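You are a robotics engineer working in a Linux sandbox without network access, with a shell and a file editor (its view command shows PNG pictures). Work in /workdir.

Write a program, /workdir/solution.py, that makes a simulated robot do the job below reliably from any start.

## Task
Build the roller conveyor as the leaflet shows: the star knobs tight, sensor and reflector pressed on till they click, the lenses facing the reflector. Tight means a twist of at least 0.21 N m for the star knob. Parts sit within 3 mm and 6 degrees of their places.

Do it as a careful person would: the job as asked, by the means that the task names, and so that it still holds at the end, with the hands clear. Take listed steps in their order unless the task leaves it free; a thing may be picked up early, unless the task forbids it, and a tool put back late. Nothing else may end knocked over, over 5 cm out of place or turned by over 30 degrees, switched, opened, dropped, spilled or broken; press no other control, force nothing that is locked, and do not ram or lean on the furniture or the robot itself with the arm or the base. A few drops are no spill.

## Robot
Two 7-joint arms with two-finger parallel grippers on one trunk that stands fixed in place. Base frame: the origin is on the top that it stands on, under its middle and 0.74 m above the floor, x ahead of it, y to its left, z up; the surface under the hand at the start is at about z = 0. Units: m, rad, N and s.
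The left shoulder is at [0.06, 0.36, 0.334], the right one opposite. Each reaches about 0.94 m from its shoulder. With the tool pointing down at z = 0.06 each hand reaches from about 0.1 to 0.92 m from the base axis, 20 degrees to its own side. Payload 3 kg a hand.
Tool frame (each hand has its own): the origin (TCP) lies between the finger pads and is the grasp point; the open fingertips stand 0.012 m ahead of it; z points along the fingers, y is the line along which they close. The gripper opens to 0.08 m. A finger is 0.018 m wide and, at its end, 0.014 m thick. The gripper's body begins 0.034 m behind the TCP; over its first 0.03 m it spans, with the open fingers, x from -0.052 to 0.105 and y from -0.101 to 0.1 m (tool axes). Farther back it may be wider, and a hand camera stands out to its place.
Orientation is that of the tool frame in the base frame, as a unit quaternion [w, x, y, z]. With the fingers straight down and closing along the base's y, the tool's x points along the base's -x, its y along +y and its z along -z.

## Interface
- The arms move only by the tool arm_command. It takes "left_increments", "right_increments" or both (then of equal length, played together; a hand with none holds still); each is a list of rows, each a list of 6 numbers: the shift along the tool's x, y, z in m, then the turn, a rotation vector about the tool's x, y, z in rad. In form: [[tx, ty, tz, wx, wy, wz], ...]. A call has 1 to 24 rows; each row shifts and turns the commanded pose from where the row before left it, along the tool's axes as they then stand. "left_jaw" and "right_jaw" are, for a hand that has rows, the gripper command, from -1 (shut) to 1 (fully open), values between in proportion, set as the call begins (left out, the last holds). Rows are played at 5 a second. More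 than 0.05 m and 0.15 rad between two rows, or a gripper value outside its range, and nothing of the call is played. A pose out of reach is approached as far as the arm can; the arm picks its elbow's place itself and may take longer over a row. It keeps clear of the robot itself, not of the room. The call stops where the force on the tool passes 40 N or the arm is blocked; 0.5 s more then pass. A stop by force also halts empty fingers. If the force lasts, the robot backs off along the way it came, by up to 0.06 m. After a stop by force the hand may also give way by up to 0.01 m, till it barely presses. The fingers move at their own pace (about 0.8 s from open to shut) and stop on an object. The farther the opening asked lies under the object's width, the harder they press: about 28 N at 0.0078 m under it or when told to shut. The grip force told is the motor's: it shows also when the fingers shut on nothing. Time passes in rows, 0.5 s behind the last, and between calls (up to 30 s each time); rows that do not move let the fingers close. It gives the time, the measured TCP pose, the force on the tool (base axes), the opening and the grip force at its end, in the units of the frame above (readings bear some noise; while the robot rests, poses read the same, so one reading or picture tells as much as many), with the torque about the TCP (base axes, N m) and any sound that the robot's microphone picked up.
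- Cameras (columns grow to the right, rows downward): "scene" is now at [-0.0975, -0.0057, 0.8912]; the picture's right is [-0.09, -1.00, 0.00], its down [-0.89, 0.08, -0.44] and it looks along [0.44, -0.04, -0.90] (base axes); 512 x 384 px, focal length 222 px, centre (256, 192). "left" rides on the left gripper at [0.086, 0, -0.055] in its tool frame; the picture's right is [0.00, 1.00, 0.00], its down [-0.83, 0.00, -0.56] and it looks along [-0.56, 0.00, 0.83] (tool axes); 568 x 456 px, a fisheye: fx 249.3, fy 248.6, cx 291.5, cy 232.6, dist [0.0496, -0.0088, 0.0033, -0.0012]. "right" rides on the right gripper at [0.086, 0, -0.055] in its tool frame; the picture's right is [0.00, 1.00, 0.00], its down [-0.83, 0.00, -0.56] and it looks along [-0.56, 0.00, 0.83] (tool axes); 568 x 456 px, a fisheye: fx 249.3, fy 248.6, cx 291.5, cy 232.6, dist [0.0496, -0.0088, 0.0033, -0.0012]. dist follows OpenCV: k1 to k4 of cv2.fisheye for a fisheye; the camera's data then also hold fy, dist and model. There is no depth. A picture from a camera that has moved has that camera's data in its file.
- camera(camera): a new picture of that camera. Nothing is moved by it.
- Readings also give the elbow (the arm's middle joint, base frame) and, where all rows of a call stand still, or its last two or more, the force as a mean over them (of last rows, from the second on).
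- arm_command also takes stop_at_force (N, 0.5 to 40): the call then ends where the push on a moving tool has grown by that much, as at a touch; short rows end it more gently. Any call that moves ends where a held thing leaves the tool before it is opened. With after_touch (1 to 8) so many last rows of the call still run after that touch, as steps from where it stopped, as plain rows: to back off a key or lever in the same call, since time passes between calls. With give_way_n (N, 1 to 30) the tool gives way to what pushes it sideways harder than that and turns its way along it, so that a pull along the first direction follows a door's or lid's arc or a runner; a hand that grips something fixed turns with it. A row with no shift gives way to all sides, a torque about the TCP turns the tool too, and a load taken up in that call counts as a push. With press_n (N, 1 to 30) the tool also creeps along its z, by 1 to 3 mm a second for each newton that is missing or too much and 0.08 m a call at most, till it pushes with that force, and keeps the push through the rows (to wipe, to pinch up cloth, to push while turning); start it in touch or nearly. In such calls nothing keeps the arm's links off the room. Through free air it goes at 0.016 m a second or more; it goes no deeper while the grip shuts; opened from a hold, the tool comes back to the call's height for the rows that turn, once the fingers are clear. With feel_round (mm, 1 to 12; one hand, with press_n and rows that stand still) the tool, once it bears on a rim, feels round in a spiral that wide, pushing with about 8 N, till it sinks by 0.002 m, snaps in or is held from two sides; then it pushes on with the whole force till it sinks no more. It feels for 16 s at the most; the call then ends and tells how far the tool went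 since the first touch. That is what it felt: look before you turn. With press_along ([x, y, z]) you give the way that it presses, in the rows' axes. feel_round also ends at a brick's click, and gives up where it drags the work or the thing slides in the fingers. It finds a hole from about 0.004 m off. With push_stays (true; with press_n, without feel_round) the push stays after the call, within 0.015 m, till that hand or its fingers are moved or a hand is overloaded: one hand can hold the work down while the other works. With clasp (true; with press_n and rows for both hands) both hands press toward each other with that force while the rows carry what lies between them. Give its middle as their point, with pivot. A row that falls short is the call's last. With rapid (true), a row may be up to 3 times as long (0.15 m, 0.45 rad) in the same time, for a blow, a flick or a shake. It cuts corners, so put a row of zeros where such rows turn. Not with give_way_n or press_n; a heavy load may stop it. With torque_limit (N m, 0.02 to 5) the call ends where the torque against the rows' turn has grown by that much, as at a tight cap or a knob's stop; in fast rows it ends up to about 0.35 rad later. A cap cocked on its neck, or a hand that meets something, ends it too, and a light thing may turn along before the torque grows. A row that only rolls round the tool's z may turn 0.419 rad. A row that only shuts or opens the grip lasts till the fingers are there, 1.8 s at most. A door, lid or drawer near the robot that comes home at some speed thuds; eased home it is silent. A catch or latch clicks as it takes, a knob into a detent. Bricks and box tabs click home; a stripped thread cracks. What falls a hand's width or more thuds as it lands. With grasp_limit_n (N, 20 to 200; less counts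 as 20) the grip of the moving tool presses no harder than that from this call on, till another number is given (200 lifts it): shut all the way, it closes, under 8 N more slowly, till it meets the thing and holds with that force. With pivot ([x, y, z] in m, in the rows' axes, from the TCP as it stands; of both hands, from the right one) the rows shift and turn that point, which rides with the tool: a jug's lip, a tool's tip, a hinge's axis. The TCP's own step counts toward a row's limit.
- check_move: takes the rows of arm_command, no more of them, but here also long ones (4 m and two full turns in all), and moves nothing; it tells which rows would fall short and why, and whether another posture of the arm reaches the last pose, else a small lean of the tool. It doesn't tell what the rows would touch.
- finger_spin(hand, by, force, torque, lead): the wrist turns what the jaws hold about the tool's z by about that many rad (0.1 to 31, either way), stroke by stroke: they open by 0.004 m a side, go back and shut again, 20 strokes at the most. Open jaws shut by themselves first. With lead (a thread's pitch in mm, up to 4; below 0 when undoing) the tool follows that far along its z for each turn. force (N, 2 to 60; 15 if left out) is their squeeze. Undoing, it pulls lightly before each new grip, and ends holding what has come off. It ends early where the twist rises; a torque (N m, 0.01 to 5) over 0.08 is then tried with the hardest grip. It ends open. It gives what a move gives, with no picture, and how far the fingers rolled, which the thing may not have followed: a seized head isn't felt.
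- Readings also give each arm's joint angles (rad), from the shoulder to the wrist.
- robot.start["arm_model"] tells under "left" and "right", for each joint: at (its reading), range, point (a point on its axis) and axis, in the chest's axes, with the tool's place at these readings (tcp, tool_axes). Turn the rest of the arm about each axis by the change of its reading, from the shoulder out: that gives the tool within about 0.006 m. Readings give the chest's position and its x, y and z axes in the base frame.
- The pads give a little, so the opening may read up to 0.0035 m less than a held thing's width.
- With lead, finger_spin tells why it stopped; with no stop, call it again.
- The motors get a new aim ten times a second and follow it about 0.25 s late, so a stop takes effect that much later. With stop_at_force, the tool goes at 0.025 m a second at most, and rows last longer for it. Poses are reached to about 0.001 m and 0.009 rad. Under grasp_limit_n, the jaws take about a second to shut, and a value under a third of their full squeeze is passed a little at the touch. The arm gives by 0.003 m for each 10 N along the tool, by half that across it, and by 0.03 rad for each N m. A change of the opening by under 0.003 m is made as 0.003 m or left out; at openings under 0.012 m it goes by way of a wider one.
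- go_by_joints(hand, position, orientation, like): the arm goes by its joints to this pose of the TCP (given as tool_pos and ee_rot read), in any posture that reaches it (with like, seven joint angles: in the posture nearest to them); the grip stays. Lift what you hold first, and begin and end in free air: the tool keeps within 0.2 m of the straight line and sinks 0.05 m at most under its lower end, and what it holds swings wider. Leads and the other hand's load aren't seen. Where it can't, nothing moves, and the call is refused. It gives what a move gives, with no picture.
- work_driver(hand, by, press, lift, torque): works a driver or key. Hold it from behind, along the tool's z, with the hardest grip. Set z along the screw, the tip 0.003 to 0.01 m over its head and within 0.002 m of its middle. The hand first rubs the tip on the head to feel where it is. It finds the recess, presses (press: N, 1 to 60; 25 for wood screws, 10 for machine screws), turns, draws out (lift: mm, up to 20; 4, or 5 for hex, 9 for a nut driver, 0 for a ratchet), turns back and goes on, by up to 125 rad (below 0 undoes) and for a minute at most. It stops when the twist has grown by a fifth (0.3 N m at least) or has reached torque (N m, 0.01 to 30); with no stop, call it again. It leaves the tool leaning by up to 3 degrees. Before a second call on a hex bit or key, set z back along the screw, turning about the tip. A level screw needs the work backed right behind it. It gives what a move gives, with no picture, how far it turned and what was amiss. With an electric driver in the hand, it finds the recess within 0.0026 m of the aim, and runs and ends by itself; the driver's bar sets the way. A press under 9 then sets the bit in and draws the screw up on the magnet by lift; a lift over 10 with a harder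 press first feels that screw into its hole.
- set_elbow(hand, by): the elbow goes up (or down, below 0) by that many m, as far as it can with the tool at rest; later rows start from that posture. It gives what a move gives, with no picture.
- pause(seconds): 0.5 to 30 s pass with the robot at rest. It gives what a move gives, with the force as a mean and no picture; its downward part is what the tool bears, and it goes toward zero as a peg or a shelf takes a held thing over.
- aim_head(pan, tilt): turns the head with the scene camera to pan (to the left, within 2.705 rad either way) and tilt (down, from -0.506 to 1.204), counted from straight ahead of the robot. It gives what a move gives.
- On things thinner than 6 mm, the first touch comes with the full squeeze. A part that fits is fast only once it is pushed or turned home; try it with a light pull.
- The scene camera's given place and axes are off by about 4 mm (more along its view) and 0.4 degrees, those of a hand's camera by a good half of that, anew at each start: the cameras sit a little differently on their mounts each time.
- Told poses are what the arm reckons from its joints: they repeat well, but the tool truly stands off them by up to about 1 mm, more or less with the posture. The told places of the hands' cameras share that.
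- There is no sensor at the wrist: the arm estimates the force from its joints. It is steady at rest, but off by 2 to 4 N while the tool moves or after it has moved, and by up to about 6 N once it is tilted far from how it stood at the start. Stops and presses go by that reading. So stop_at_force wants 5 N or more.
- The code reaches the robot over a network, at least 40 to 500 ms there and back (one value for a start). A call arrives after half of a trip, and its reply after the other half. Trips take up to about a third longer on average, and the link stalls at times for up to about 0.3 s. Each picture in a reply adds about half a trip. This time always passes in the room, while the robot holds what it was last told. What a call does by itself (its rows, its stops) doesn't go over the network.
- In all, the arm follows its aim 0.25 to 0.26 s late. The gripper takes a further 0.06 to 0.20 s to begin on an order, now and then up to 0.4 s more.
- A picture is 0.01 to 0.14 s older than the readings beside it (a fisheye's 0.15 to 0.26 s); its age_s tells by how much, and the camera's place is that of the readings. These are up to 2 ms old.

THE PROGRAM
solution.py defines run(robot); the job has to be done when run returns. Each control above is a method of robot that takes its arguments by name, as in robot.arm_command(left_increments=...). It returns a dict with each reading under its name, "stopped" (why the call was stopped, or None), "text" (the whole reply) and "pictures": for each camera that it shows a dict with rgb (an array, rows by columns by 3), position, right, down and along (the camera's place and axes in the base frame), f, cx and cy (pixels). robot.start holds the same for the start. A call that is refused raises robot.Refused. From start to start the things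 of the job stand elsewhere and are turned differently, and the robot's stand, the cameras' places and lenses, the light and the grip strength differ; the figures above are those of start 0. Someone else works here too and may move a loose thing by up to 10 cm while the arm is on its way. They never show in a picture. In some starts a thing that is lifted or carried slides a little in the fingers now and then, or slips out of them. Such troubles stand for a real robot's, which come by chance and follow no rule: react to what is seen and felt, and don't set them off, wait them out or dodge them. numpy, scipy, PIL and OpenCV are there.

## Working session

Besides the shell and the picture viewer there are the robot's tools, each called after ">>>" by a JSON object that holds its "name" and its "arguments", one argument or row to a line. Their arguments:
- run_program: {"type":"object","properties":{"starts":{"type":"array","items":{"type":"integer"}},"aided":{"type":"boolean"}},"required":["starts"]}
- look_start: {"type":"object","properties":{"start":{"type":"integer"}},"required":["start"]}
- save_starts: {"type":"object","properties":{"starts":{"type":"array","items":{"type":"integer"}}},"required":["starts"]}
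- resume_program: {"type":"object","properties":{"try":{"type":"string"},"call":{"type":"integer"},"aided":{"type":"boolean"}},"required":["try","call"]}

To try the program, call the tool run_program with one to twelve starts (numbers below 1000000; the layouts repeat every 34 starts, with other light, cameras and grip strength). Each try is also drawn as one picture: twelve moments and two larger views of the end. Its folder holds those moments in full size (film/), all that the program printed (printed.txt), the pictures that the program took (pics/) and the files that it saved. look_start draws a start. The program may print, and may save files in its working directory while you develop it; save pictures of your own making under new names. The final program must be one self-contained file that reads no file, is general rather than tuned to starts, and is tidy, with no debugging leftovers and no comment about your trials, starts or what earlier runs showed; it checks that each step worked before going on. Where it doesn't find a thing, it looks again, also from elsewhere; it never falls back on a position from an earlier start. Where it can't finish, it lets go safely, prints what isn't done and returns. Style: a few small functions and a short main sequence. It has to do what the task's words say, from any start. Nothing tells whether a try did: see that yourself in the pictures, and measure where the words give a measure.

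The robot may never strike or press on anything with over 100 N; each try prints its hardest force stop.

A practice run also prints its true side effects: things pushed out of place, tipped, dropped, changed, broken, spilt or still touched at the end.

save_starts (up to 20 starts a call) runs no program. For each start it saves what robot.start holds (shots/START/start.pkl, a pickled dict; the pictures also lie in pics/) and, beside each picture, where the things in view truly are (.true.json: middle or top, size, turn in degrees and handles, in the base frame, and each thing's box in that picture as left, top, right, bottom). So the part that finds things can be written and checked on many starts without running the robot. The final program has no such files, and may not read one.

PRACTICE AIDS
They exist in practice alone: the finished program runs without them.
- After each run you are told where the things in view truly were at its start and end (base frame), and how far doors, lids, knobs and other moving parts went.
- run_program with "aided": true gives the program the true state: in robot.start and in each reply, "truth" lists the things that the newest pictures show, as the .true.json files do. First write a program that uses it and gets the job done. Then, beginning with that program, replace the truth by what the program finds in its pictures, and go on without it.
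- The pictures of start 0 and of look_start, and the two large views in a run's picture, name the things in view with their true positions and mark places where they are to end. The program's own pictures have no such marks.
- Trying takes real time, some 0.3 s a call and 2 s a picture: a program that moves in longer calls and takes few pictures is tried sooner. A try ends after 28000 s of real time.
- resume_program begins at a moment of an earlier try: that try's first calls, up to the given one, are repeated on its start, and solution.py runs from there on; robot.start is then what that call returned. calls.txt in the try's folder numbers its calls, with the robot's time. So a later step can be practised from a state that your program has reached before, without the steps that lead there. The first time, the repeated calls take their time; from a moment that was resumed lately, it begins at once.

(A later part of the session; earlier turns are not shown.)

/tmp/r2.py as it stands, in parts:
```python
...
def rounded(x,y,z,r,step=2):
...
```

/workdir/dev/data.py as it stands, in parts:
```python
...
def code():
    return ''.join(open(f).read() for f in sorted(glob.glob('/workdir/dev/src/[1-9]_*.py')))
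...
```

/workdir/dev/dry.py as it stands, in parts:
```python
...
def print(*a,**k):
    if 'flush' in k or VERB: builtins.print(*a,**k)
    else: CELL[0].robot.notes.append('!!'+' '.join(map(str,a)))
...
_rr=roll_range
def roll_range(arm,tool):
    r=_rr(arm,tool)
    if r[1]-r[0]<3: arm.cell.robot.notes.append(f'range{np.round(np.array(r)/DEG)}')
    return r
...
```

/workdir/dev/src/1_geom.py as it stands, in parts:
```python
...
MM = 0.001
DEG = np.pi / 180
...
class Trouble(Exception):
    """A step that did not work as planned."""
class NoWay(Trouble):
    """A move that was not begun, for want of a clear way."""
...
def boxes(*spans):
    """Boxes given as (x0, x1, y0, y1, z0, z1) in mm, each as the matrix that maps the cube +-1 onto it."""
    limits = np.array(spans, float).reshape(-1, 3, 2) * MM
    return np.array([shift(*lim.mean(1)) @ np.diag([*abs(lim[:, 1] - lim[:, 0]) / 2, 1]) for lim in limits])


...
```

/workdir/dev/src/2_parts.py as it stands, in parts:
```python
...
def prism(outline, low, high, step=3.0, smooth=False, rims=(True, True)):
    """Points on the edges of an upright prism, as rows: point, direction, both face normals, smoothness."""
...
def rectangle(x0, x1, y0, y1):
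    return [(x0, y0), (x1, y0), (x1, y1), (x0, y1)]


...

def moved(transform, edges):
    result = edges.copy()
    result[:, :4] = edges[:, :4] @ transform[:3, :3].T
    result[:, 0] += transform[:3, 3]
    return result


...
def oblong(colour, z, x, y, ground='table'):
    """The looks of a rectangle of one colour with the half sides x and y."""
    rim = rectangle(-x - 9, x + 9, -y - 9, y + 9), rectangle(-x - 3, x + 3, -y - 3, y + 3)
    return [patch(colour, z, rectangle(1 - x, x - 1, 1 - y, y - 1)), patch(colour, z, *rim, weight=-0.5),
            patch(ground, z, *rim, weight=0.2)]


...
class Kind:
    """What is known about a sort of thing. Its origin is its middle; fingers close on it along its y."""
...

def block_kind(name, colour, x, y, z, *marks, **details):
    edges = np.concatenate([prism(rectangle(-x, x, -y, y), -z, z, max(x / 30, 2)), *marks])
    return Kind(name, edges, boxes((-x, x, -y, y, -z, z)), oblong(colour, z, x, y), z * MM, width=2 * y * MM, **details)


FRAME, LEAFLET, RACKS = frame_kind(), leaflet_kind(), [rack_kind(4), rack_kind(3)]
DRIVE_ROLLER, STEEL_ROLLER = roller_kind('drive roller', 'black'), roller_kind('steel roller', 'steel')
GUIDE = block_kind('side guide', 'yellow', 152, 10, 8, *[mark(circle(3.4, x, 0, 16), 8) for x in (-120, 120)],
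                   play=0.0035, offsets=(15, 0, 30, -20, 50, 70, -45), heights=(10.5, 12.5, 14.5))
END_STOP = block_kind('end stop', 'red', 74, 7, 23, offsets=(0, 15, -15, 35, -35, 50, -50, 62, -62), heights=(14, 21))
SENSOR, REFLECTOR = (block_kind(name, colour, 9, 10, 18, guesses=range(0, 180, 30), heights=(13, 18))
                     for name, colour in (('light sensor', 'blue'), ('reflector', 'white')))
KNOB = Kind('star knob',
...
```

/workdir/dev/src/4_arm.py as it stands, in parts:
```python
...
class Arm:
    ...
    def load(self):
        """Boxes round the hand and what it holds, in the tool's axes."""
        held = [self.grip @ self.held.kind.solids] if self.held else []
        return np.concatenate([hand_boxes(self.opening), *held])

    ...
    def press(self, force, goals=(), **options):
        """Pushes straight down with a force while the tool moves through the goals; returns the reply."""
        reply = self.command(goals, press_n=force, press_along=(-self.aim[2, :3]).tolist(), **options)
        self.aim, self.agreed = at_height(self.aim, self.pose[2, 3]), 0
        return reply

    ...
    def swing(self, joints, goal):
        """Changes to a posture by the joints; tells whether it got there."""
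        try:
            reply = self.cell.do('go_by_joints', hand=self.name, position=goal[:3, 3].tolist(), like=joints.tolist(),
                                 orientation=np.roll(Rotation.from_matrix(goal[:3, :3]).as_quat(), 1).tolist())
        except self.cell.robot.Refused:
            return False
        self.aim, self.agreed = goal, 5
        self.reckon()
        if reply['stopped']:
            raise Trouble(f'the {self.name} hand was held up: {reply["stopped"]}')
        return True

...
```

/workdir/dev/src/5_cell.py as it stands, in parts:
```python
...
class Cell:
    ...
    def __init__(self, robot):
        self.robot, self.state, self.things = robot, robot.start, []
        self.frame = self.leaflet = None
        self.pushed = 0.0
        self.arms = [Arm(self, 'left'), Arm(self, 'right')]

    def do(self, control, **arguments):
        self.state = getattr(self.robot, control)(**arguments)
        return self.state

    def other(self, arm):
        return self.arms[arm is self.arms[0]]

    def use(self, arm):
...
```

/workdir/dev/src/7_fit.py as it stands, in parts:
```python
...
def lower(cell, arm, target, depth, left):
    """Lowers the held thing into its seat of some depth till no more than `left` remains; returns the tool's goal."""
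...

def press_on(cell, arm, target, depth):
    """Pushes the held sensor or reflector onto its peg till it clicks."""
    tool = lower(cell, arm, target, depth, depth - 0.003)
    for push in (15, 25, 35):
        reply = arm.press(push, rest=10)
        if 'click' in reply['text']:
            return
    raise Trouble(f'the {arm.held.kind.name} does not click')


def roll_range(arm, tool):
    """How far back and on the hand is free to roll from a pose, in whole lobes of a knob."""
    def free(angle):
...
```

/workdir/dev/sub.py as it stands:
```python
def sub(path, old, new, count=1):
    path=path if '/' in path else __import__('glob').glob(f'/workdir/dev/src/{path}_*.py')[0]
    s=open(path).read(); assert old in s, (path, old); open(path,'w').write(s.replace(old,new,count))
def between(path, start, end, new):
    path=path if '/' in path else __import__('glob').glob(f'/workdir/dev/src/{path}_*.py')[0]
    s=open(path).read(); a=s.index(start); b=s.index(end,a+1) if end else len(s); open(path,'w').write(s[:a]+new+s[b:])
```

```bash
cd /workdir && cat dev/sub.py && PYTHONPATH=dev python3 - <<'EOF'
from sub import *
sub('2','''def moved(transform, edges):''','''def rounded_block(x, y, z, radius, step):
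    """The edges of a block with the half sides x, y and z, whose edges are rounded."""
    angles = (90 * np.arange(4)[:, None] + (10, 45, 80)).ravel() * DEG
    arcs, parts = np.c_[np.cos(angles), np.sin(angles)], []
    for k in range(3):
        inner = np.roll([x, y, z], -k) - radius
        edges = prism(np.sign(arcs) * inner[:2] + radius * arcs, -inner[2], inner[2], step, True, (False, False))
        edges.reshape(4, 3, -1, 5, 3)[:, 1, :, 4] = 0
        parts.append(np.roll(edges, k, axis=2))
    return np.concatenate(parts)


def moved(transform, edges):''')
between('2','def block_kind(','FRAME, LEAFLET, RACKS =','''def block_kind(name, colour, x, y, z, radius, *marks, **details):
    step = max(x / 30, 2)
    body = rounded_block(x, y, z, radius, step) if radius else prism(rectangle(-x, x, -y, y), -z, z, step)
    return Kind(name, np.concatenate([body, *marks]), boxes((-x, x, -y, y, -z, z)), oblong(colour, z, x, y), z * MM,
                fill=0.9, width=2 * y * MM, **details)


''')
sub('2',"'yellow', 152, 10, 8, *","'yellow', 152, 10, 8, 0, *")
sub('2',"END_STOP = block_kind('end stop', 'red', 74, 7, 23, offsets=(0, 15, -15, 35, -35, 50, -50, 62, -62), heights=(14, 21))",
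"END_STOP = block_kind('end stop', 'red', 74, 7, 23, 1.6,\n                      offsets=(0, 15, -15, 35, -35, 50, -50, 62, -62), heights=(14, 21))")
sub('2','''block_kind(name, colour, 9, 10, 18, guesses=range(0, 180, 30), heights=(13, 18))
                     for name, colour in (('light sensor', 'blue'), ('reflector', 'white')))''','''block_kind(name, colour, 9, 10, 18, radius, guesses=range(0, 180, 30), heights=(13, 18))
                     for name, colour, radius in (('light sensor', 'blue', 1.5), ('reflector', 'white', 1.1)))''')
sub('5','''        self.state = getattr(self.robot, control)(**arguments)
        return self.state''','''        try:
            self.state = getattr(self.robot, control)(**arguments)
        except self.robot.Refused as refusal:
            raise NoWay(f'{control} was refused: {refusal}') from refusal
        self.heard += self.state.get('heard') or ''
        return self.state''')
sub('5',"        self.pushed = 0.0\n","        self.pushed, self.heard = 0.0, ''\n")
sub('4',"        except self.cell.robot.Refused:\n            return False","        except NoWay:\n            return False")
between('7','def press_on(','def roll_range(','''def press_on(cell, arm, target, depth):
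    """Pushes the held sensor or reflector onto its peg till it clicks."""
    cell.heard = ''
    lower(cell, arm, target, depth, depth - 0.003)
    for push in (15, 24, 30):
        arm.press(push, rest=10)
        if 'snap' in cell.heard or 'click' in cell.heard:
            return
    raise Trouble(f'the {arm.held.kind.name} does not click')


''')
EOF
python3 - <<'EOF'
import sys; sys.path.insert(0,'/workdir/dev')
from data import *
exec(code())
e=SENSOR.edges; print(e.shape, e[:,0].min(0)*1000, e[:,0].max(0)*1000, e[:,4,0].mean(), e[5], END_STOP.edges[:,0].max(0)*1000)
print(np.einsum('ij,ij->i',e[:,0],e[:,2]).min())
EOF
grep -B1 -A3 -i "snap" runs/021_start5/*.txt | cut -c1-300 | head -8
```

```text
def sub(path, old, new, count=1):
    path=path if '/' in path else __import__('glob').glob(f'/workdir/dev/src/{path}_*.py')[0]
    s=open(path).read(); assert old in s, (path, old); open(path,'w').write(s.replace(old,new,count))
def between(path, start, end, new):
    path=path if '/' in path else __import__('glob').glob(f'/workdir/dev/src/{path}_*.py')[0]
    s=open(path).read(); a=s.index(start); b=s.index(end,a+1) if end else len(s); open(path,'w').write(s[:a]+new+s[b:])
(384, 5, 3) [ -8.97721163  -9.97721163 -17.97721163] [ 8.97721163  9.97721163 17.97721163] 0.6666666666666666 [[ 0.00897721  0.00876047 -0.00515625]
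 [ 0.          0.          1.        ]
 [ 1.          0.          0.        ]
 [ 0.88701083  0.46174861 -0.        ]
 [ 1.          1.          1.        ]] [73.9756924  6.9756924 22.9756924]
0.008977211629518311
runs/021_start5/log.txt-[ 726.0 #411] arm_command right 10 {'press_n': 15, 'press_along': [-0.5004762564792256, -0.003133737583372042, 0.8657445907363788]} [ 484.  -202.3   92.8] F [ 0.8 -1.3 14.7] T 0.15 w 0.0194  
runs/021_start5/log.txt:[ 728.7 #412] arm_command right 10 {'press_n': 25, 'press_along': [-0.5004762564792256, -0.003133737583372042, 0.8657445907363788]} [ 484.5 -202.4   91.7] F [-1.4 -4.1 23.6] T -0.01 w 0.0194  {'heard': 'snap'}
runs/021_start5/log.txt-[ 728.7 #413] Traceback (most recent call last):
runs/021_start5/log.txt-  File "solution.py", line 1540, in run
runs/021_start5/log.txt-    _run(robot)
```

```bash
cd /workdir && PYTHONPATH=dev python3 - <<'EOF'
from sub import *
sub('5',"self.heard += self.state.get('heard') or ''","self.heard += str(self.state.get('heard', ''))")
EOF
cat /tmp/y.py; python3 - <<'EOF'
import pickle,collections,re
D=pickle.load(open('/workdir/runs/020_start8/cm.pkl','rb')); print(len(D)); print(D[0])
c=collections.Counter(re.sub(r'-?[0-9.]+','N',str(d[-1]))[:330] for d in D)
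for k,v in c.most_common(8): print(v,k)
EOF
```

```text
import builtins
def run(robot):
    cell=Cell(robot); survey(cell); s=SEED
    kind,xy={7:(KNOB,(.367,.149)),31:(KNOB,(.169,.306)),27:(SENSOR,(.18,-.385)),23:(KNOB,(.39,.0))}[s]
    thing=min(cell.loose(kind),key=lambda t:norm(t.pose[:2,3]-xy))
    if s in (31,27): cell.things=[t for t in cell.things if t is thing or t.kind not in (KNOB,GUIDE,STEEL_ROLLER,DRIVE_ROLLER)]
    builtins.print(s,thing.pose[:3,3]*1000,heading(thing.pose)/DEG,cell.frame.pose[:3,3]*1000,[(t.kind.name,np.round(t.pose[:2,3]*1000)) for t in cell.things if t is not thing and apart(t.pose,thing.pose)<.13])
    obs=cell.obstacles(thing); res=[]; H=hand_boxes(spread_fingers(kind))
    for cost,g,sq in grasps(kind):
        tool=thing.pose@g
        res.append((gap(tool@H,obs,.008),cost,tool,g))
    res.sort(key=lambda r:-r[0]+r[1]*1e-4)
    for room,cost,tool,g in res[:5]:
        hb=min(range(len(H)),key=lambda i:gap((tool@H)[i],obs)); ob=min(range(len(obs)),key=lambda i:gap((tool@H)[hb],obs[i:i+1]))
        path=[raised(tool,HOVER),tool]
        builtins.print(f'  room {room*1000:.1f} path {gap(line(path,.012,1)[:,None]@H,obs)*1000:.1f} yaw {heading(tool@turn(y=np.pi))/DEG:.0f}',np.round(tool[:3,2]*100),'z',round(tool[2,3]*1000),'hand box',hb,'vs',np.round(obs[ob][:3,3]*1000),[round(awkwardness(a,path),1) for a in cell.arms])
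2
[{'arm': 'right', 'P': array([[ 0.86113461,  0.18496881,  0.47353323,  0.25587836],
       [ 0.15062165, -0.9824687 ,  0.10985616,  0.2932197 ],
       [ 0.48555154, -0.02327658, -0.87389811,  0.07495937],
       [ 0.        ,  0.        ,  0.        ,  1.        ]]), 'text': 'right hand would fall short: row 2, 3 (row 2: the arm would meet the other arm; short by 0.03 m and 0.367 rad; no clear posture reaches the last pose from here; it does with the tool turned by [0.227, 0.035, 0.122] rad about the base axes)', 'q': array([[-1.14493424, -0.88559278,  2.43511258,  1.83433172,  0.0927418 ,
         0.41639828, -1.86386728],
       [ 0.77298857,  0.85937884,  0.67843356,  1.73118926, -1.36677261,
         0.92474518, -1.09724769],
       [ 0.60186833,  1.00272038,  0.92209083,  1.72604554, -1.55044261,
         1.09395391, -1.07963121],
       [ 1.29461985,  0.71037053,  0.03922293,  1.77110836, -0.90921107,
         0.61399296, -1.25146219],
       [ 2.2383414 ,  1.12542279, -0.97380351,  1.79228208,  0.71277719,
         0.5311274 , -2.25154498],
       [ 1.95662237,  0.86009728, -0.66692203,  1.83536157,  0.00416172,
         0.41456086, -1.80518685],
       [ 1.02916613,  0.75045182,  0.35278481,  1.74751704, -1.14020334,
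         0.74932139, -1.15621154],
       [ 1.56762381,  0.72506627, -0.2661454 ,  1.80131099, -0.62572422,
         0.50259312, -1.4029143 ],
       [ 0.56458884,  1.04740038,  0.98057585,  1.72608544, -1.59855717,
         1.1410793 , -1.07979047],
       [ 2.08669972,  0.95476187, -0.79783279,  1.82644135,  0.30873622,
         0.43491889, -2.0056557 ],
       [-0.88515781, -1.1522832 ,  2.14341393,  1.78674827,  0.76363333,
         0.549964  , -2.27926032],
       [-2.79558453, -1.66510661, -1.64441628,  1.76316709, -2.16062536,
         1.67501359, -1.21864011],
       [ 1.49467591,  0.7157454 , -0.18625272,  1.79277671, -0.70938459,
         0.52986629, -1.35515613],
       [ 0.78885239,  0.84974054,  0.65724309,  1.73196532, -1.35169121,
         0.91181354, -1.09994645],
       [-1.45549699, -0.74957126,  2.74881837,  1.81495672, -0.47166589,
         0.46319531, -1.49577189],
       [ 0.89828175,  0.7949115 ,  0.51527927,  1.73825155, -1.25254025,
         0.83111598, -1.12217419],
       [-1.13202662, -0.89442522,  2.4222702 ,  1.83373016,  0.12232466,
         0.4177375 , -1.88345204],
       [ 0.61201593,  0.99162863,  0.90661396,  1.72613058, -1.53803109,
         1.08194438, -1.07991473],
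       [-1.5061622 , -0.73770212,  2.80234   ,  1.8090457 , -0.54067826,
         0.47924322, -1.45346226],
       [-2.79586811, -1.66788   , -1.64247614,  1.76346156, -2.1633922 ,
         1.67723545, -1.2198554 ],
       [ 0.34563187,  1.66788   ,  1.49907658,  1.76352698, -2.16308718,
         1.67716265, -1.21980224],
       [ 1.05750841,  0.7432604 ,  0.31839987,  1.74973957, -1.11617581,
         0.73319688, -1.16462316],
       [ 1.54579629,  0.72184668, -0.24238106,  1.79873638, -0.65153499,
         0.51054476, -1.38795022],
       [-0.6921545 , -1.66788   ,  1.74363856,  1.72854713,  1.4232584 ,
         0.97445741, -2.51592413],
       [ 0.42327724,  1.30892667,  1.24316597,  1.73523553, -1.84622413,
         1.38906296, -1.11168752],
       [ 1.23454617,  0.71446699,  0.1086646 ,  1.76523366, -0.96351018,
         0.64193286, -1.22638   ],
       [ 1.98228499,  0.87601385, -0.69229514,  1.83501057,  0.06039549,
         0.41532544, -1.842526  ],
       [-2.79585421, -1.66788   , -1.64257184,  1.76344688, -2.16325576,
         1.67712585, -1.21979539],
       [ 1.04333271,  0.74675916,  0.33556638,  1.74861879, -1.1281926 ,
         0.74120058, -1.1603687 ],
       [ 1.53038408,  0.71979702, -0.22552754,  1.7969276 , -0.66934545,
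         0.51626946, -1.37774065],
       [ 1.24628996,  0.71345305,  0.0950254 ,  1.7663578 , -0.95303775,
         0.63636492, -1.23110018],
       [ 2.12489578,  0.99032286, -0.83854098,  1.82015065,  0.40643549,
         0.45028576, -2.06813849],
       [-1.10420213, -0.91464825,  2.39438036,  1.83182281,  0.18772138,
         0.42202747, -1.92659142],
       [ 1.34775527,  0.70896618, -0.02153122,  1.77655915, -0.85940945,
         0.59034993, -1.2757283 ],
       [-2.11045527, -0.75017851, -2.79113244,  1.74734562, -1.13866273,
         0.74829851, -1.15679479],
       [ 1.13136162,  0.72803247,  0.22991368,  1.75586946, -1.0533339 ,
         0.6933081 , -1.18836997],
       [ 1.32058996,  0.70942708,  0.00945166,  1.77374298, -0.88510531,
         0.6023164 , -1.26306347],
       [ 1.19771069,  0.71833521,  0.15165263,  1.76178483, -0.99598022,
         0.65975075, -1.21211745],
       [-1.5062179 , -0.73769024,  2.80234   ,  1.80903926, -0.54075152,
         0.47926156, -1.45341788],
       [ 1.48173948,  0.71451425, -0.17194777,  1.79128937, -0.72349434,
         0.53490302, -1.34732458],
       [ 0.62391661,  0.97914172,  0.88867576,  1.72627606, -1.52380028,
         1.06825866, -1.08040342],
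       [-2.40914851, -0.88664848, -2.40803246,  1.72911772, -1.40668933,
         0.95968325, -1.09106088],
       [ 0.5538089 ,  1.06161542,  0.99803177,  1.72621541, -1.61332065,
         1.15569477, -1.08024031],
       [ 2.0714158 ,  0.94164955, -0.78196664,  1.82847428,  0.27057638,
         0.43013539, -1.98091527],
       [ 2.15039213,  1.01650706, -0.86677861,  1.81501152,  0.47332612,
         0.46352054, -2.11003396],
       [-2.7958427 , -1.66788   , -1.64265112,  1.76343476, -2.16314269,
         1.67703506, -1.21974564]]), 'start': array([ 0.62 ,  0.241,  0.4  ,  2.143, -0.133,  0.78 ,  1.103]), 'aim': array([[-9.99999778e-01, -6.66666395e-04,  4.08215592e-17,
         3.59966667e-01],
       [-6.66666395e-04,  9.99999778e-01,  1.36071824e-20,
         1.19966667e-01],
       [-4.08215592e-17, -1.36071824e-20, -1.00000000e+00,
         2.00066667e-01],
       [ 0.00000000e+00,  0.00000000e+00,  0.00000000e+00,
         1.00000000e+00]]), 'other': array([-0.483, -0.293, -0.36 ,  2.244, -0.11 ,  1.173, -0.086])}, {'arm': 'right', 'P': array([[-0.18877794,  0.92022544, -0.34285278,  0.16848373],
       [ 0.9759836 ,  0.21446215,  0.03823609,  0.24180967],
       [ 0.10871477, -0.32740056, -0.93861066,  0.09503647],
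       [ 0.        ,  0.        ,  0.        ,  1.        ]]), 'text': 'right hand would fall short: row 2 (row 2: the arm would meet the other arm; short by 0.058 m and 0.332 rad; another posture of the arm reaches the last pose)', 'q': array([[-0.74814863, -1.66788   ,  1.55625936,  1.84834138,  1.88457397,
         1.88657649,  1.94928062],
       [ 0.45004931,  0.87169446,  0.93006088,  1.92373124, -0.47317356,
         0.76453957, -3.35474642],
       [-1.00164808, -0.86374234,  2.18868386,  1.85413401,  1.18125635,
         1.17039091,  1.971257  ],
       [ 0.29075953,  1.11039285,  1.14379638,  1.88993081, -0.82508249,
         0.91235352, -3.1545781 ],
       [ 0.67934054,  0.6975436 ,  0.67828401,  1.94223855, -0.10957601,
         0.70212924, -3.58639737],
       [ 0.39673867,  0.93501447,  0.99508457,  1.91473789, -0.57873108,
         0.79885917, -3.29116704],
       [ 0.39804156,  0.933312  ,  0.99344021,  1.91498391, -0.57602881,
         0.79787992, -3.29276375],
       [-0.75909392, -1.46950902,  1.67782108,  1.8392659 ,  1.71763382,
         1.71926712,  1.91667475],
       [-0.8638903 , -1.07463408,  1.96538285,  1.84069101,  1.38766164,
         1.36889543,  1.92188267],
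       [ 0.65110717,  0.7129848 ,  0.70806813,  1.94133633, -0.14794983,
         0.70494886, -3.5614019 ],
       [ 2.25402273,  1.02709894, -1.13291621,  1.84287813,  1.34449743,
         1.32524405,  1.92940148],
       [-1.01242479, -0.85207993,  2.20406909,  1.8552271 ,  1.16828996,
         1.15899487,  1.9754144 ],
       [ 2.3930675 ,  1.63271423, -1.56421073,  1.84621376,  1.85396068,
         1.85738672,  1.94169996],
       [-0.85327807, -1.09833323,  1.94477741,  1.83981232,  1.40865978,
         1.3905729 ,  1.91875706],
       [-0.75202591, -1.54785247,  1.62907037,  1.84208455,  1.78241301,
         1.7860845 ,  1.92665281],
       [-0.75676794, -1.49118053,  1.6641914 ,  1.83994641,  1.73546036,
         1.73784875,  1.91907148]]), 'start': array([ 0.62 ,  0.241,  0.4  ,  2.143, -0.133,  0.78 ,  1.103]), 'aim': array([[-9.99999778e-01, -6.66666395e-04,  4.08215592e-17,
         3.59966667e-01],
       [-6.66666395e-04,  9.99999778e-01,  1.36071824e-20,
         1.19966667e-01],
       [-4.08215592e-17, -1.36071824e-20, -1.00000000e+00,
         2.00066667e-01],
       [ 0.00000000e+00,  0.00000000e+00,  0.00000000e+00,
         1.00000000e+00]]), 'other': array([-0.483, -0.293, -0.36 ,  2.244, -0.11 ,  1.173, -0.086])}, {'arm': 'right', 'P': array([[ 0.15948927, -0.93033526,  0.33021126,  0.2122496 ],
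       [-0.94236492, -0.2431358 , -0.22985502,  0.19055296],
       [ 0.29412841, -0.2745201 , -0.91549287,  0.08234898],
       [ 0.        ,  0.        ,  0.        ,  1.        ]]), 'text': 'right hand would fall short: row 2 (row 2: the arm would meet the other arm; short by 0.05 m and 0.454 rad; no clear posture reaches the last pose from here; it does with the tool turned by [0.14, 0.227, 0.0] rad about the base axes)', 'q': array([[ 0.89339435,  0.62416326,  0.53319516,  1.94776199, -0.83111665,
         1.01894475,  0.17136737],
       [-0.83348533, -0.88238273,  2.18030597,  1.98464415,  0.44758604,
         0.84580239, -0.64239608],
       [ 0.65495279,  0.75098804,  0.8149682 ,  1.92682295, -1.02419465,
         1.15749946,  0.26480426],
       [ 0.61561418,  0.78262202,  0.86488016,  1.9229178 , -1.0621108 ,
         1.18906143,  0.28084149],
       [ 1.23286866,  0.5504216 ,  0.16165536,  1.97142827, -0.60349   ,
         0.90115514,  0.04204739],
       [ 2.588725  ,  1.61037256, -1.44495062,  1.90630628,  1.24422922,
         1.35949928, -1.04166536],
       [ 1.12466632,  0.56466044,  0.27789502,  1.96449693, -0.67377894,
         0.93259098,  0.08370519],
       [ 1.82581744,  0.59426427, -0.45644985,  2.0000149 , -0.17024982,
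         0.79079576, -0.23501963],
       [ 0.49094752,  0.91850762,  1.03568189,  1.90970543, -1.20384178,
         1.31916417,  0.33261792],
       [ 2.14868166,  0.73913052, -0.78850731,  1.9992647 ,  0.19132639,
         0.79320036, -0.47593455],
       [ 1.66763072,  0.56139003, -0.29378832,  1.99436187, -0.30271653,
         0.81054944, -0.14775687],
       [ 0.86274649,  0.63583306,  0.5680254 ,  1.94530855, -0.85349136,
         1.03311604,  0.18308611],
       [ 0.66716262,  0.74197749,  0.7997475 ,  1.9280074 , -1.01290187,
         1.1483742 ,  0.2598659 ],
       [-1.0779816 , -0.68717406,  2.44146166,  2.00186264,  0.07970702,
         0.78380126, -0.40160591],
       [ 0.9593891 ,  0.60242393,  0.45912567,  1.9528413 , -0.78447623,
         0.99094964,  0.14629594],
       [-1.01256124, -0.72602682,  2.37370506,  1.99997005,  0.16425496,
         0.79020627, -0.45787127],
       [-0.6662487 , -1.15778916,  1.96245825,  1.94914604,  0.81651232,
         1.00989772, -0.86041421],
       [ 0.59927318,  0.79705791,  0.88605556,  1.92125579, -1.07863124,
         1.20325454,  0.2875579 ],
       [-1.42983947, -0.56891604,  2.80234   ,  1.99587262, -0.26769141,
         0.80427135, -0.1706289 ],
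       [ 0.58290836,  0.81236935,  0.90755934,  1.91956832, -1.09568906,
         1.21818686,  0.29431371],
       [ 1.45936117,  0.54283526, -0.07748161,  1.98440265, -0.45385185,
         0.84764978, -0.05047238],
       [-0.7115887 , -1.0620373 ,  2.02910423,  1.96137808,  0.70193075,
         0.94635444, -0.7968096 ],
       [-0.96478952, -0.75954055,  2.32362095,  1.99753904,  0.23169792,
         0.79856714, -0.50249061],
       [ 1.59974367,  0.5525188 , -0.22358919,  1.99136439, -0.35423786,
         0.82139155, -0.11425785],
       [-0.54710436, -1.66788   ,  1.66504013,  1.90298928,  1.29071568,
         1.40721559, -1.05403141],
       [ 0.36172804,  1.17376924,  1.25834476,  1.8960191 , -1.42422045,
         1.5523524 ,  0.38285206],
       [ 1.16861921,  0.55797803,  0.23048704,  1.96737339, -0.64515168,
         0.91927807,  0.06690007],
       [ 2.29902685,  0.87198721, -0.95106891,  1.98601527,  0.43095306,
         0.84102687, -0.63196129],
       [ 0.90236175,  0.62094684,  0.52305924,  1.94846816, -0.82466302,
         1.01494716,  0.1679491 ],
       [ 2.11610392,  0.71763961, -0.75453166,  2.00065037,  0.14682088,
         0.78849973, -0.44640882],
       [-1.01464465, -0.72467129,  2.37587532,  2.00005426,  0.16142895,
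         0.78991946, -0.45599562],
       [ 1.79762948,  0.5870227 , -0.42754119,  1.9991777 , -0.19538347,
         0.79366727, -0.21836366],
       [ 2.2599097 ,  0.83097588, -0.90743142,  1.99074315,  0.36249594,
         0.82334222, -0.58805455],
       [ 0.87009235,  0.6329377 ,  0.55964945,  1.94590234, -0.84808145,
         1.02964512,  0.1802718 ],
       [ 2.30483235,  0.87855738, -0.95766599,  1.98522296,  0.44153347,
         0.84406213, -0.63868516],
       [-0.62939368, -1.25586714,  1.89986762,  1.93752216,  0.92266897,
         1.07994129, -0.91473942],
       [ 1.52596469,  0.54602692, -0.14697197,  1.98782071, -0.40757257,
         0.83456266, -0.07992652],
       [ 1.37568839,  0.54230697,  0.01030862,  1.97984558, -0.5101415 ,
         0.86572093, -0.01513677],
       [ 1.01538352,  0.58718613,  0.39712509,  1.95694986, -0.74620487,
         0.96950865,  0.12511868],
       [ 0.7713847 ,  0.67768078,  0.67389468,  1.93760132, -0.92373663,
< truncated lines 242-66503 >
...3019934, -0.84826658,  0.30882412,  0.24592699],
       [-0.82861925, -0.5068034 , -0.23778238,  0.49414117],
       [ 0.35821596, -0.15360379, -0.9209165 ,  0.07806721],
       [ 0.        ,  0.        ,  0.        ,  1.        ]]), 'text': 'left hand would fall short: row 2, 3 (row 2: joint 2, 4 at its end (1 is at the shoulder); short by 0.048 m and 0.471 rad; another posture of the arm reaches the last pose)', 'q': array([[-1.97944162,  0.38523812,  0.77520472,  2.74960498, -2.68732792,
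        -0.26243011, -2.73454403],
       [ 1.12738303, -0.40504963, -2.29633333,  2.73545191, -2.80234   ,
        -0.2576085 , -2.58851793],
       [ 1.12744346, -0.40501324, -2.29646269,  2.73547493, -2.80234   ,
        -0.25761563, -2.58879405],
       [-2.21357375,  0.56542802,  1.33965167,  2.77042254,  2.55569546,
        -0.2704045 , -1.40707423],
       [-2.01368122,  0.40513583,  0.84483976,  2.73534633, -2.80234   ,
        -0.25764056, -2.58856677],
       [ 1.12741297, -0.4050316 , -2.29639742,  2.73546331, -2.80234   ,
        -0.25761203, -2.58865473],
       [-1.82380651,  0.32045197,  0.53099716,  2.81222935, -2.3404459 ,
        -0.29294365, -3.16004174],
       [ 0.80972059, -0.85059078, -1.59730137,  2.92160212,  1.85234288,
        -0.47164881, -0.63614886],
       [-2.16558848,  0.51861198,  1.21992898,  2.73546608,  2.80234   ,
        -0.2575769 , -1.71738052],
       [ 1.12743523, -0.40501819, -2.29644507,  2.73547179, -2.80234   ,
        -0.25761466, -2.58875645],
       [ 0.81165761, -0.83679076, -1.59760258,  2.91856881,  1.86761343,
        -0.45947925, -0.64875917],
       [ 1.12741637, -0.40502955, -2.2964047 ,  2.73546461, -2.80234   ,
        -0.25761243, -2.58867028],
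       [ 1.12729949, -0.40509996, -2.29615447,  2.73542005, -2.80234   ,
        -0.25759869, -2.58813602],
       [ 0.89791448, -0.60071868, -1.7334577 ,  2.80052254,  2.39793686,
        -0.28527838, -1.21456826],
       [ 0.85883282, -0.66439246, -1.65526186,  2.84846684,  2.17979737,
        -0.32215809, -0.96125345],
       [-2.25562183,  0.6180193 ,  1.4340978 ,  2.81445668,  2.33108483,
        -0.29410479, -1.1350607 ],
       [ 1.12740404, -0.40503698, -2.2963783 ,  2.73545991, -2.80234   ,
        -0.25761097, -2.58861392],
       [-2.01363909,  0.40511048,  0.84474964,  2.73536236, -2.80234   ,
        -0.25764554, -2.58875907],
       [ 1.12746027, -0.40500312, -2.29649866,  2.73548133, -2.80234   ,
        -0.25761762, -2.58887083],
       [-1.8624064 ,  0.33310765,  0.58330066,  2.79878023, -2.40480326,
        -0.28468385, -3.08332389]]), 'start': array([-0.07 , -0.576,  0.091,  3.005,  0.077,  0.712, -0.056]), 'aim': array([[-9.99999375e-01,  1.00012275e-03,  4.99748876e-04,
         3.59675000e-01],
       [ 9.99872751e-04,  9.99999375e-01, -5.00248874e-04,
         3.59850000e-01],
       [-5.00248874e-04, -4.99748876e-04, -9.99999750e-01,
         2.00050000e-01],
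       [ 0.00000000e+00,  0.00000000e+00,  0.00000000e+00,
         1.00000000e+00]]), 'other': array([-0.382, -0.305, -0.452,  2.241, -0.143,  1.18 , -0.059])}, {'arm': 'left', 'P': array([[-0.06706604, -0.93578042,  0.34614615,  0.23259277],
       [-0.99455074,  0.09045275,  0.05183744,  0.20951553],
       [-0.07981833, -0.34078338, -0.93674742,  0.0746939 ],
       [ 0.        ,  0.        ,  0.        ,  1.        ]]), 'text': "left hand would fall short: row 1, 2 (row 1: the arm would meet the robot's body; short by 0.072 m and 0.471 rad; another posture of the arm reaches the last pose)", 'q': array([[-0.70954805, -0.30076906,  1.46501469,  2.94239328, -2.29155848,
        -0.01895329, -1.71707933],
       [ 2.39923648,  0.31915739, -1.60777495,  2.91791153, -2.38741118,
        -0.03757752, -1.58047277],
       [-0.79678042, -0.3750809 ,  2.06058423,  2.84113758,  2.80234   ,
        -0.07711132, -0.01339092],
       [-0.79672276, -0.37508914,  2.06070122,  2.84118416,  2.80234   ,
        -0.07709265, -0.01283512],
       [ 2.34544123,  0.37516578, -1.08125172,  2.84131405,  2.80234   ,
        -0.07704962, -0.01257385],
       [ 2.49963858,  0.40478301, -1.01559988,  2.94150941,  2.29635553,
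        -0.01965914,  0.70939686],
       [ 2.33490215,  0.35459822, -1.40401162,  2.85017946, -2.73398161,
        -0.07351935, -1.08626643],
       [-0.79672568, -0.37508872,  2.06069531,  2.84118181,  2.80234   ,
        -0.07709359, -0.0128632 ],
       [-0.79671214, -0.37509065,  2.06072275,  2.84119274,  2.80234   ,
        -0.07708921, -0.01273277],
       [-0.79677136, -0.3750822 ,  2.06060263,  2.8411449 ,  2.80234   ,
        -0.07710838, -0.01330352],
       [-0.76185943, -0.32957374,  1.58064844,  2.90104674, -2.4586712 ,
        -0.04827553, -1.47910569],
       [-0.72093675, -0.38653699,  2.12565041,  2.89628234,  2.48109741,
        -0.05097875,  0.4461577 ]]), 'start': array([-0.07 , -0.576,  0.091,  3.005,  0.077,  0.712, -0.056]), 'aim': array([[-9.99999375e-01,  1.00012275e-03,  4.99748876e-04,
         3.59675000e-01],
       [ 9.99872751e-04,  9.99999375e-01, -5.00248874e-04,
         3.59850000e-01],
       [-5.00248874e-04, -4.99748876e-04, -9.99999750e-01,
         2.00050000e-01],
       [ 0.00000000e+00,  0.00000000e+00,  0.00000000e+00,
         1.00000000e+00]]), 'other': array([-0.382, -0.305, -0.452,  2.241, -0.143,  1.18 , -0.059])}, {'arm': 'left', 'P': array([[ 0.67997241,  0.73161343,  0.04877818,  0.23900429],
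       [ 0.62856775, -0.61586833,  0.47498293,  0.3334251 ],
       [ 0.37754482, -0.2923149 , -0.87864208,  0.06484702],
       [ 0.        ,  0.        ,  0.        ,  1.        ]]), 'text': "left hand would fall short: row 2, 3 (row 2: the arm would meet the robot's body; short by 0.011 m and 0.14 rad; no clear posture reaches the last pose from here; it does with the tool turned by [0.175, 0.157, 0.105] rad about the base axes)", 'q': array([[-1.75216527, -0.47626957,  2.57884475,  2.73768169,  2.80234   ,
        -0.35464273,  1.98402562],
       [-1.75207537, -0.47630107,  2.57871276,  2.73766526,  2.80234   ,
        -0.35463125,  1.98382969],
       [ 1.37442553,  0.47102142, -0.54060817,  2.7406184 ,  2.77649663,
        -0.35666737,  2.01694   ],
       [ 1.37428492,  0.47097447, -0.54040696,  2.74064439,  2.77626203,
        -0.35668655,  2.01694   ],
       [ 1.38959914,  0.47625546, -0.56264012,  2.73778284,  2.80234   ,
        -0.35465646,  1.98453772],
       [ 1.38987493,  0.47635207, -0.56304499,  2.73773251,  2.80234   ,
        -0.35462117,  1.98393682],
       [ 1.78442215,  0.74686755, -1.23232302,  2.79209958, -2.44371218,
        -0.4031936 ,  0.68863395],
       [ 1.67365854,  0.63195785, -1.04055537,  2.73765656, -2.80234   ,
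        -0.35468329,  1.12715337],
       [ 1.38984231,  0.47634064, -0.56299709,  2.73773847,  2.80234   ,
        -0.35462534,  1.98400794],
       [-1.27608342, -0.88630362,  1.79968068,  2.85098198, -2.16151351,
        -0.49581805,  0.37199125],
       [ 1.67374764,  0.63203032, -1.04071721,  2.73768525, -2.80234   ,
        -0.35470349,  1.12681559]]), 'start': array([-0.07 , -0.576,  0.091,  3.005,  0.077,  0.712, -0.056]), 'aim': array([[-9.99999375e-01,  1.00012275e-03,  4.99748876e-04,
         3.59675000e-01],
       [ 9.99872751e-04,  9.99999375e-01, -5.00248874e-04,
         3.59850000e-01],
       [-5.00248874e-04, -4.99748876e-04, -9.99999750e-01,
         2.00050000e-01],
       [ 0.00000000e+00,  0.00000000e+00,  0.00000000e+00,
         1.00000000e+00]]), 'other': array([-0.382, -0.305, -0.452,  2.241, -0.143,  1.18 , -0.059])}, {'arm': 'left', 'P': array([[-0.7372035 , -0.50562534,  0.44818971,  0.27196762],
       [-0.50591713,  0.85274903,  0.12987278,  0.1664409 ],
       [-0.44786031, -0.13100419, -0.88445409,  0.06367122],
       [ 0.        ,  0.        ,  0.        ,  1.        ]]), 'text': "left hand would fall short: row 1 (row 1: the arm would meet the robot's body; short by 0.192 m and 0.559 rad; another posture of the arm reaches the last pose)", 'q': array([[ 0.09385851, -1.66601753,  2.16388926,  2.97604272,  1.91741065,
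         1.15415339,  0.8511179 ],
       [-0.95217042, -0.60433221,  1.95855698,  2.65999709, -2.59959865,
        -0.15012335, -2.00165649],
       [-0.75351389,  0.28855175,  1.44595048,  2.94169517, -1.79413771,
         0.68724808, -3.33448874],
       [ 0.78047813,  0.03420846, -0.0265161 ,  2.92237333, -1.74598592,
         0.41901538, -3.25568165],
       [ 2.24302108,  0.5764152 , -1.35559911,  2.78407917, -2.04930841,
        -0.11458909, -2.68167058],
       [ 2.37076611,  0.83325035, -1.45165439,  2.9297775 , -1.3799888 ,
        -0.36326975, -3.28542009],
       [-0.99355619, -0.58094295,  2.2712855 ,  2.63226219,  2.80234   ,
        -0.15421123, -0.87986474],
       [ 0.05693149,  0.04360147,  0.69118106,  2.92438179, -1.74992987,
         0.4458327 , -3.26397981],
       [ 2.24018766,  0.56090487, -0.75128782,  2.7975923 ,  2.0015402 ,
        -0.10638487,  0.11526146],
       [ 0.0788751 , -1.64494439,  2.1560451 ,  2.97419628,  1.90989334,
         1.13081912,  0.84329373],
       [-0.15572431, -1.27823414,  2.08085559,  2.9451367 ,  1.80429487,
         0.73351114,  0.72244488],
       [-0.89327105, -0.42465333,  1.72840017,  2.87620258, -1.75689488,
         0.02635849, -3.06950103],
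       [-0.99355679, -0.58094886,  2.27124136,  2.63224674,  2.80234   ,
        -0.15421348, -0.88004629],
       [-0.88456464,  0.74462509,  1.45715666,  2.97227084, -1.90288494,
         1.10901436, -3.46130475],
       [-0.12124766, -1.33424372,  2.08564819,  2.94935617,  1.8179136 ,
         0.79362044,  0.73977298],
       [-1.37314448, -0.38418245,  2.80234   ,  2.93080008,  1.37736425,
        -0.36075973,  0.66379959],
       [-0.94814224, -0.60416194,  1.94212061,  2.66798352, -2.55302768,
        -0.1487883 , -2.06021513],
       [-0.30322648, -1.04944792,  2.08661126,  2.92764406,  1.75678736,
         0.48737235,  0.65114053],
       [ 1.9752317 ,  0.41006845, -0.52396251,  2.95797827,  1.29407229,
        -0.28647323,  0.7750664 ],
       [ 1.62072095,  0.05405916, -0.8587428 ,  2.9194853 , -1.74096256,
         0.38155559, -3.2437979 ],
       [ 1.59810696,  0.05262164, -0.83649961,  2.91962312, -1.74118503,
         0.38330053, -3.24435951],
       [ 2.17396505,  0.60282321, -1.1096422 ,  2.63226488, -2.80234   ,
        -0.1542704 , -1.74502758],
       [-0.13818407, -1.30670295,  2.08300396,  2.94727827,  1.8111198 ,
         0.76405702,  0.73123223],
       [-0.0863103 , -1.3909673 ,  2.09284527,  2.95366867,  1.83251785,
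         0.85458688,  0.75754803],
       [ 2.16446631,  0.5642658 , -0.77172651,  2.69666638,  2.40756382,
        -0.14315723, -0.38279794],
       [-0.99355613, -0.5809423 ,  2.27129037,  2.63226389,  2.80234   ,
        -0.15421098, -0.87984469],
       [-0.99355607, -0.58094173,  2.27129462,  2.63226538,  2.80234   ,
        -0.15421077, -0.87982721],
       [-0.68603137, -0.65264323,  2.25931551,  2.87836215,  1.75344496,
         0.03565842,  0.45208499],
       [-0.99355611, -0.58094217,  2.27129136,  2.63226424,  2.80234   ,
        -0.15421093, -0.87984062],
       [-0.11261222, -1.34828668,  2.08721013,  2.95041907,  1.82145143,
         0.80870248,  0.74414761],
       [-0.02989387, -1.48124782,  2.10925277,  2.96068094,  1.85758431,
         0.95199382,  0.78660989],
       [-0.06901116, -1.41888798,  2.0972604 ,  2.9558142 ,  1.84002146,
         0.88465202,  0.76641803],
       [-0.08786571, -1.38844964,  2.09247562,  2.95347605,  1.83185168,
         0.85187795,  0.75675258],
       [-0.20521787, -1.19875335,  2.07806025,  2.93915985,  1.78628664,
         0.64822796,  0.69799469],
       [ 2.36997625,  0.76179723, -1.45710322,  2.95093533, -1.31825829,
        -0.29943823, -3.37189041]]), 'start': array([-0.07 , -0.576,  0.091,  3.005,  0.077,  0.712, -0.056]), 'aim': array([[-9.99999375e-01,  1.00012275e-03,  4.99748876e-04,
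         3.59675000e-01],
       [ 9.99872751e-04,  9.99999375e-01, -5.00248874e-04,
         3.59850000e-01],
       [-5.00248874e-04, -4.99748876e-04, -9.99999750e-01,
         2.00050000e-01],
       [ 0.00000000e+00,  0.00000000e+00,  0.00000000e+00,
         1.00000000e+00]]), 'other': array([-0.382, -0.305, -0.452,  2.241, -0.143,  1.18 , -0.059])}, {'arm': 'left', 'P': array([[ 0.9575109 ,  0.07696805, -0.27793669,  0.20067082],
       [ 0.11084671, -0.98791982,  0.10829326,  0.19543989],
       [-0.26624404, -0.13450035, -0.95447565,  0.04126478],
       [ 0.        ,  0.        ,  0.        ,  1.        ]]), 'text': 'every row is in reach', 'q': array([[-0.62503919, -0.59867316,  1.82658963,  2.95692515,  1.29841146,
         0.83394861, -3.14535253],
       [ 1.10456528,  0.49790272, -0.4957069 ,  2.58127685, -2.48391274,
        -0.51233458,  0.08365497],
       [ 0.79987709,  0.46304847, -0.13290778,  2.53769437, -2.80234   ,
        -0.45868397,  0.44075517],
       [ 1.06625813,  0.49045587, -0.45166792,  2.57480371, -2.52263431,
        -0.5030579 ,  0.12597807],
       [-1.22308707,  1.33362134,  1.23540837,  2.93906505, -1.55040134,
         1.35117619, -1.40538003],
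       [-1.26904978,  1.46008196,  1.21903661,  2.93920379, -1.60121708,
         1.47783512, -1.40593241],
       [ 0.25391962,  0.52152393,  0.56813624,  2.53780907,  2.80234   ,
        -0.45868636,  1.22103645],
       [-0.42657089, -1.22797925,  1.82929199,  2.93924519,  1.58616086,
         1.4400247 , -3.21717224],
       [-1.2755055 ,  1.47736864,  1.21634853,  2.93933165, -1.6081598 ,
         1.49521945, -1.4064423 ],
       [ 1.83857375, -1.54877503, -1.93766766,  2.94025488, -1.63711107,
         1.56731801, -1.40963196],
       [ 1.10196138,  0.49736379, -0.49272913,  2.58082966, -2.48653563,
        -0.51167614,  0.08651036],
       [ 0.8000434 ,  0.46305375, -0.13311316,  2.5377123 , -2.80234   ,
        -0.45870237,  0.44054644],
       [ 2.16562183, -0.68992467, -1.90074475,  2.9667912 , -1.21772969,
         0.72291631, -1.51879196],
       [ 1.8285319 , -1.57430917, -1.94261919,  2.94065393, -1.64755048,
         1.59314561, -1.41122743],
       [ 0.25376968,  0.5215651 ,  0.56833109,  2.53782976,  2.80234   ,
        -0.45870756,  1.22127547]]), 'start': array([-0.07 , -0.576,  0.091,  3.005,  0.077,  0.712, -0.056]), 'aim': array([[-9.99999375e-01,  1.00012275e-03,  4.99748876e-04,
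         3.59675000e-01],
       [ 9.99872751e-04,  9.99999375e-01, -5.00248874e-04,
         3.59850000e-01],
       [-5.00248874e-04, -4.99748876e-04, -9.99999750e-01,
         2.00050000e-01],
       [ 0.00000000e+00,  0.00000000e+00,  0.00000000e+00,
         1.00000000e+00]]), 'other': array([-0.382, -0.305, -0.452,  2.241, -0.143,  1.18 , -0.059])}]Traceback (most recent call last):
  File "<stdin>", line 3, in <module>
    self.update(iterable, **kwds)
    ~~~~~~~~~~~^^^^^^^^^^^^^^^^^^
    _count_elements(self, iterable)
    ~~~~~~~~~~~~~~~^^^^^^^^^^^^^^^^
  File "<stdin>", line 3, in <genexpr>
KeyError: -1
```

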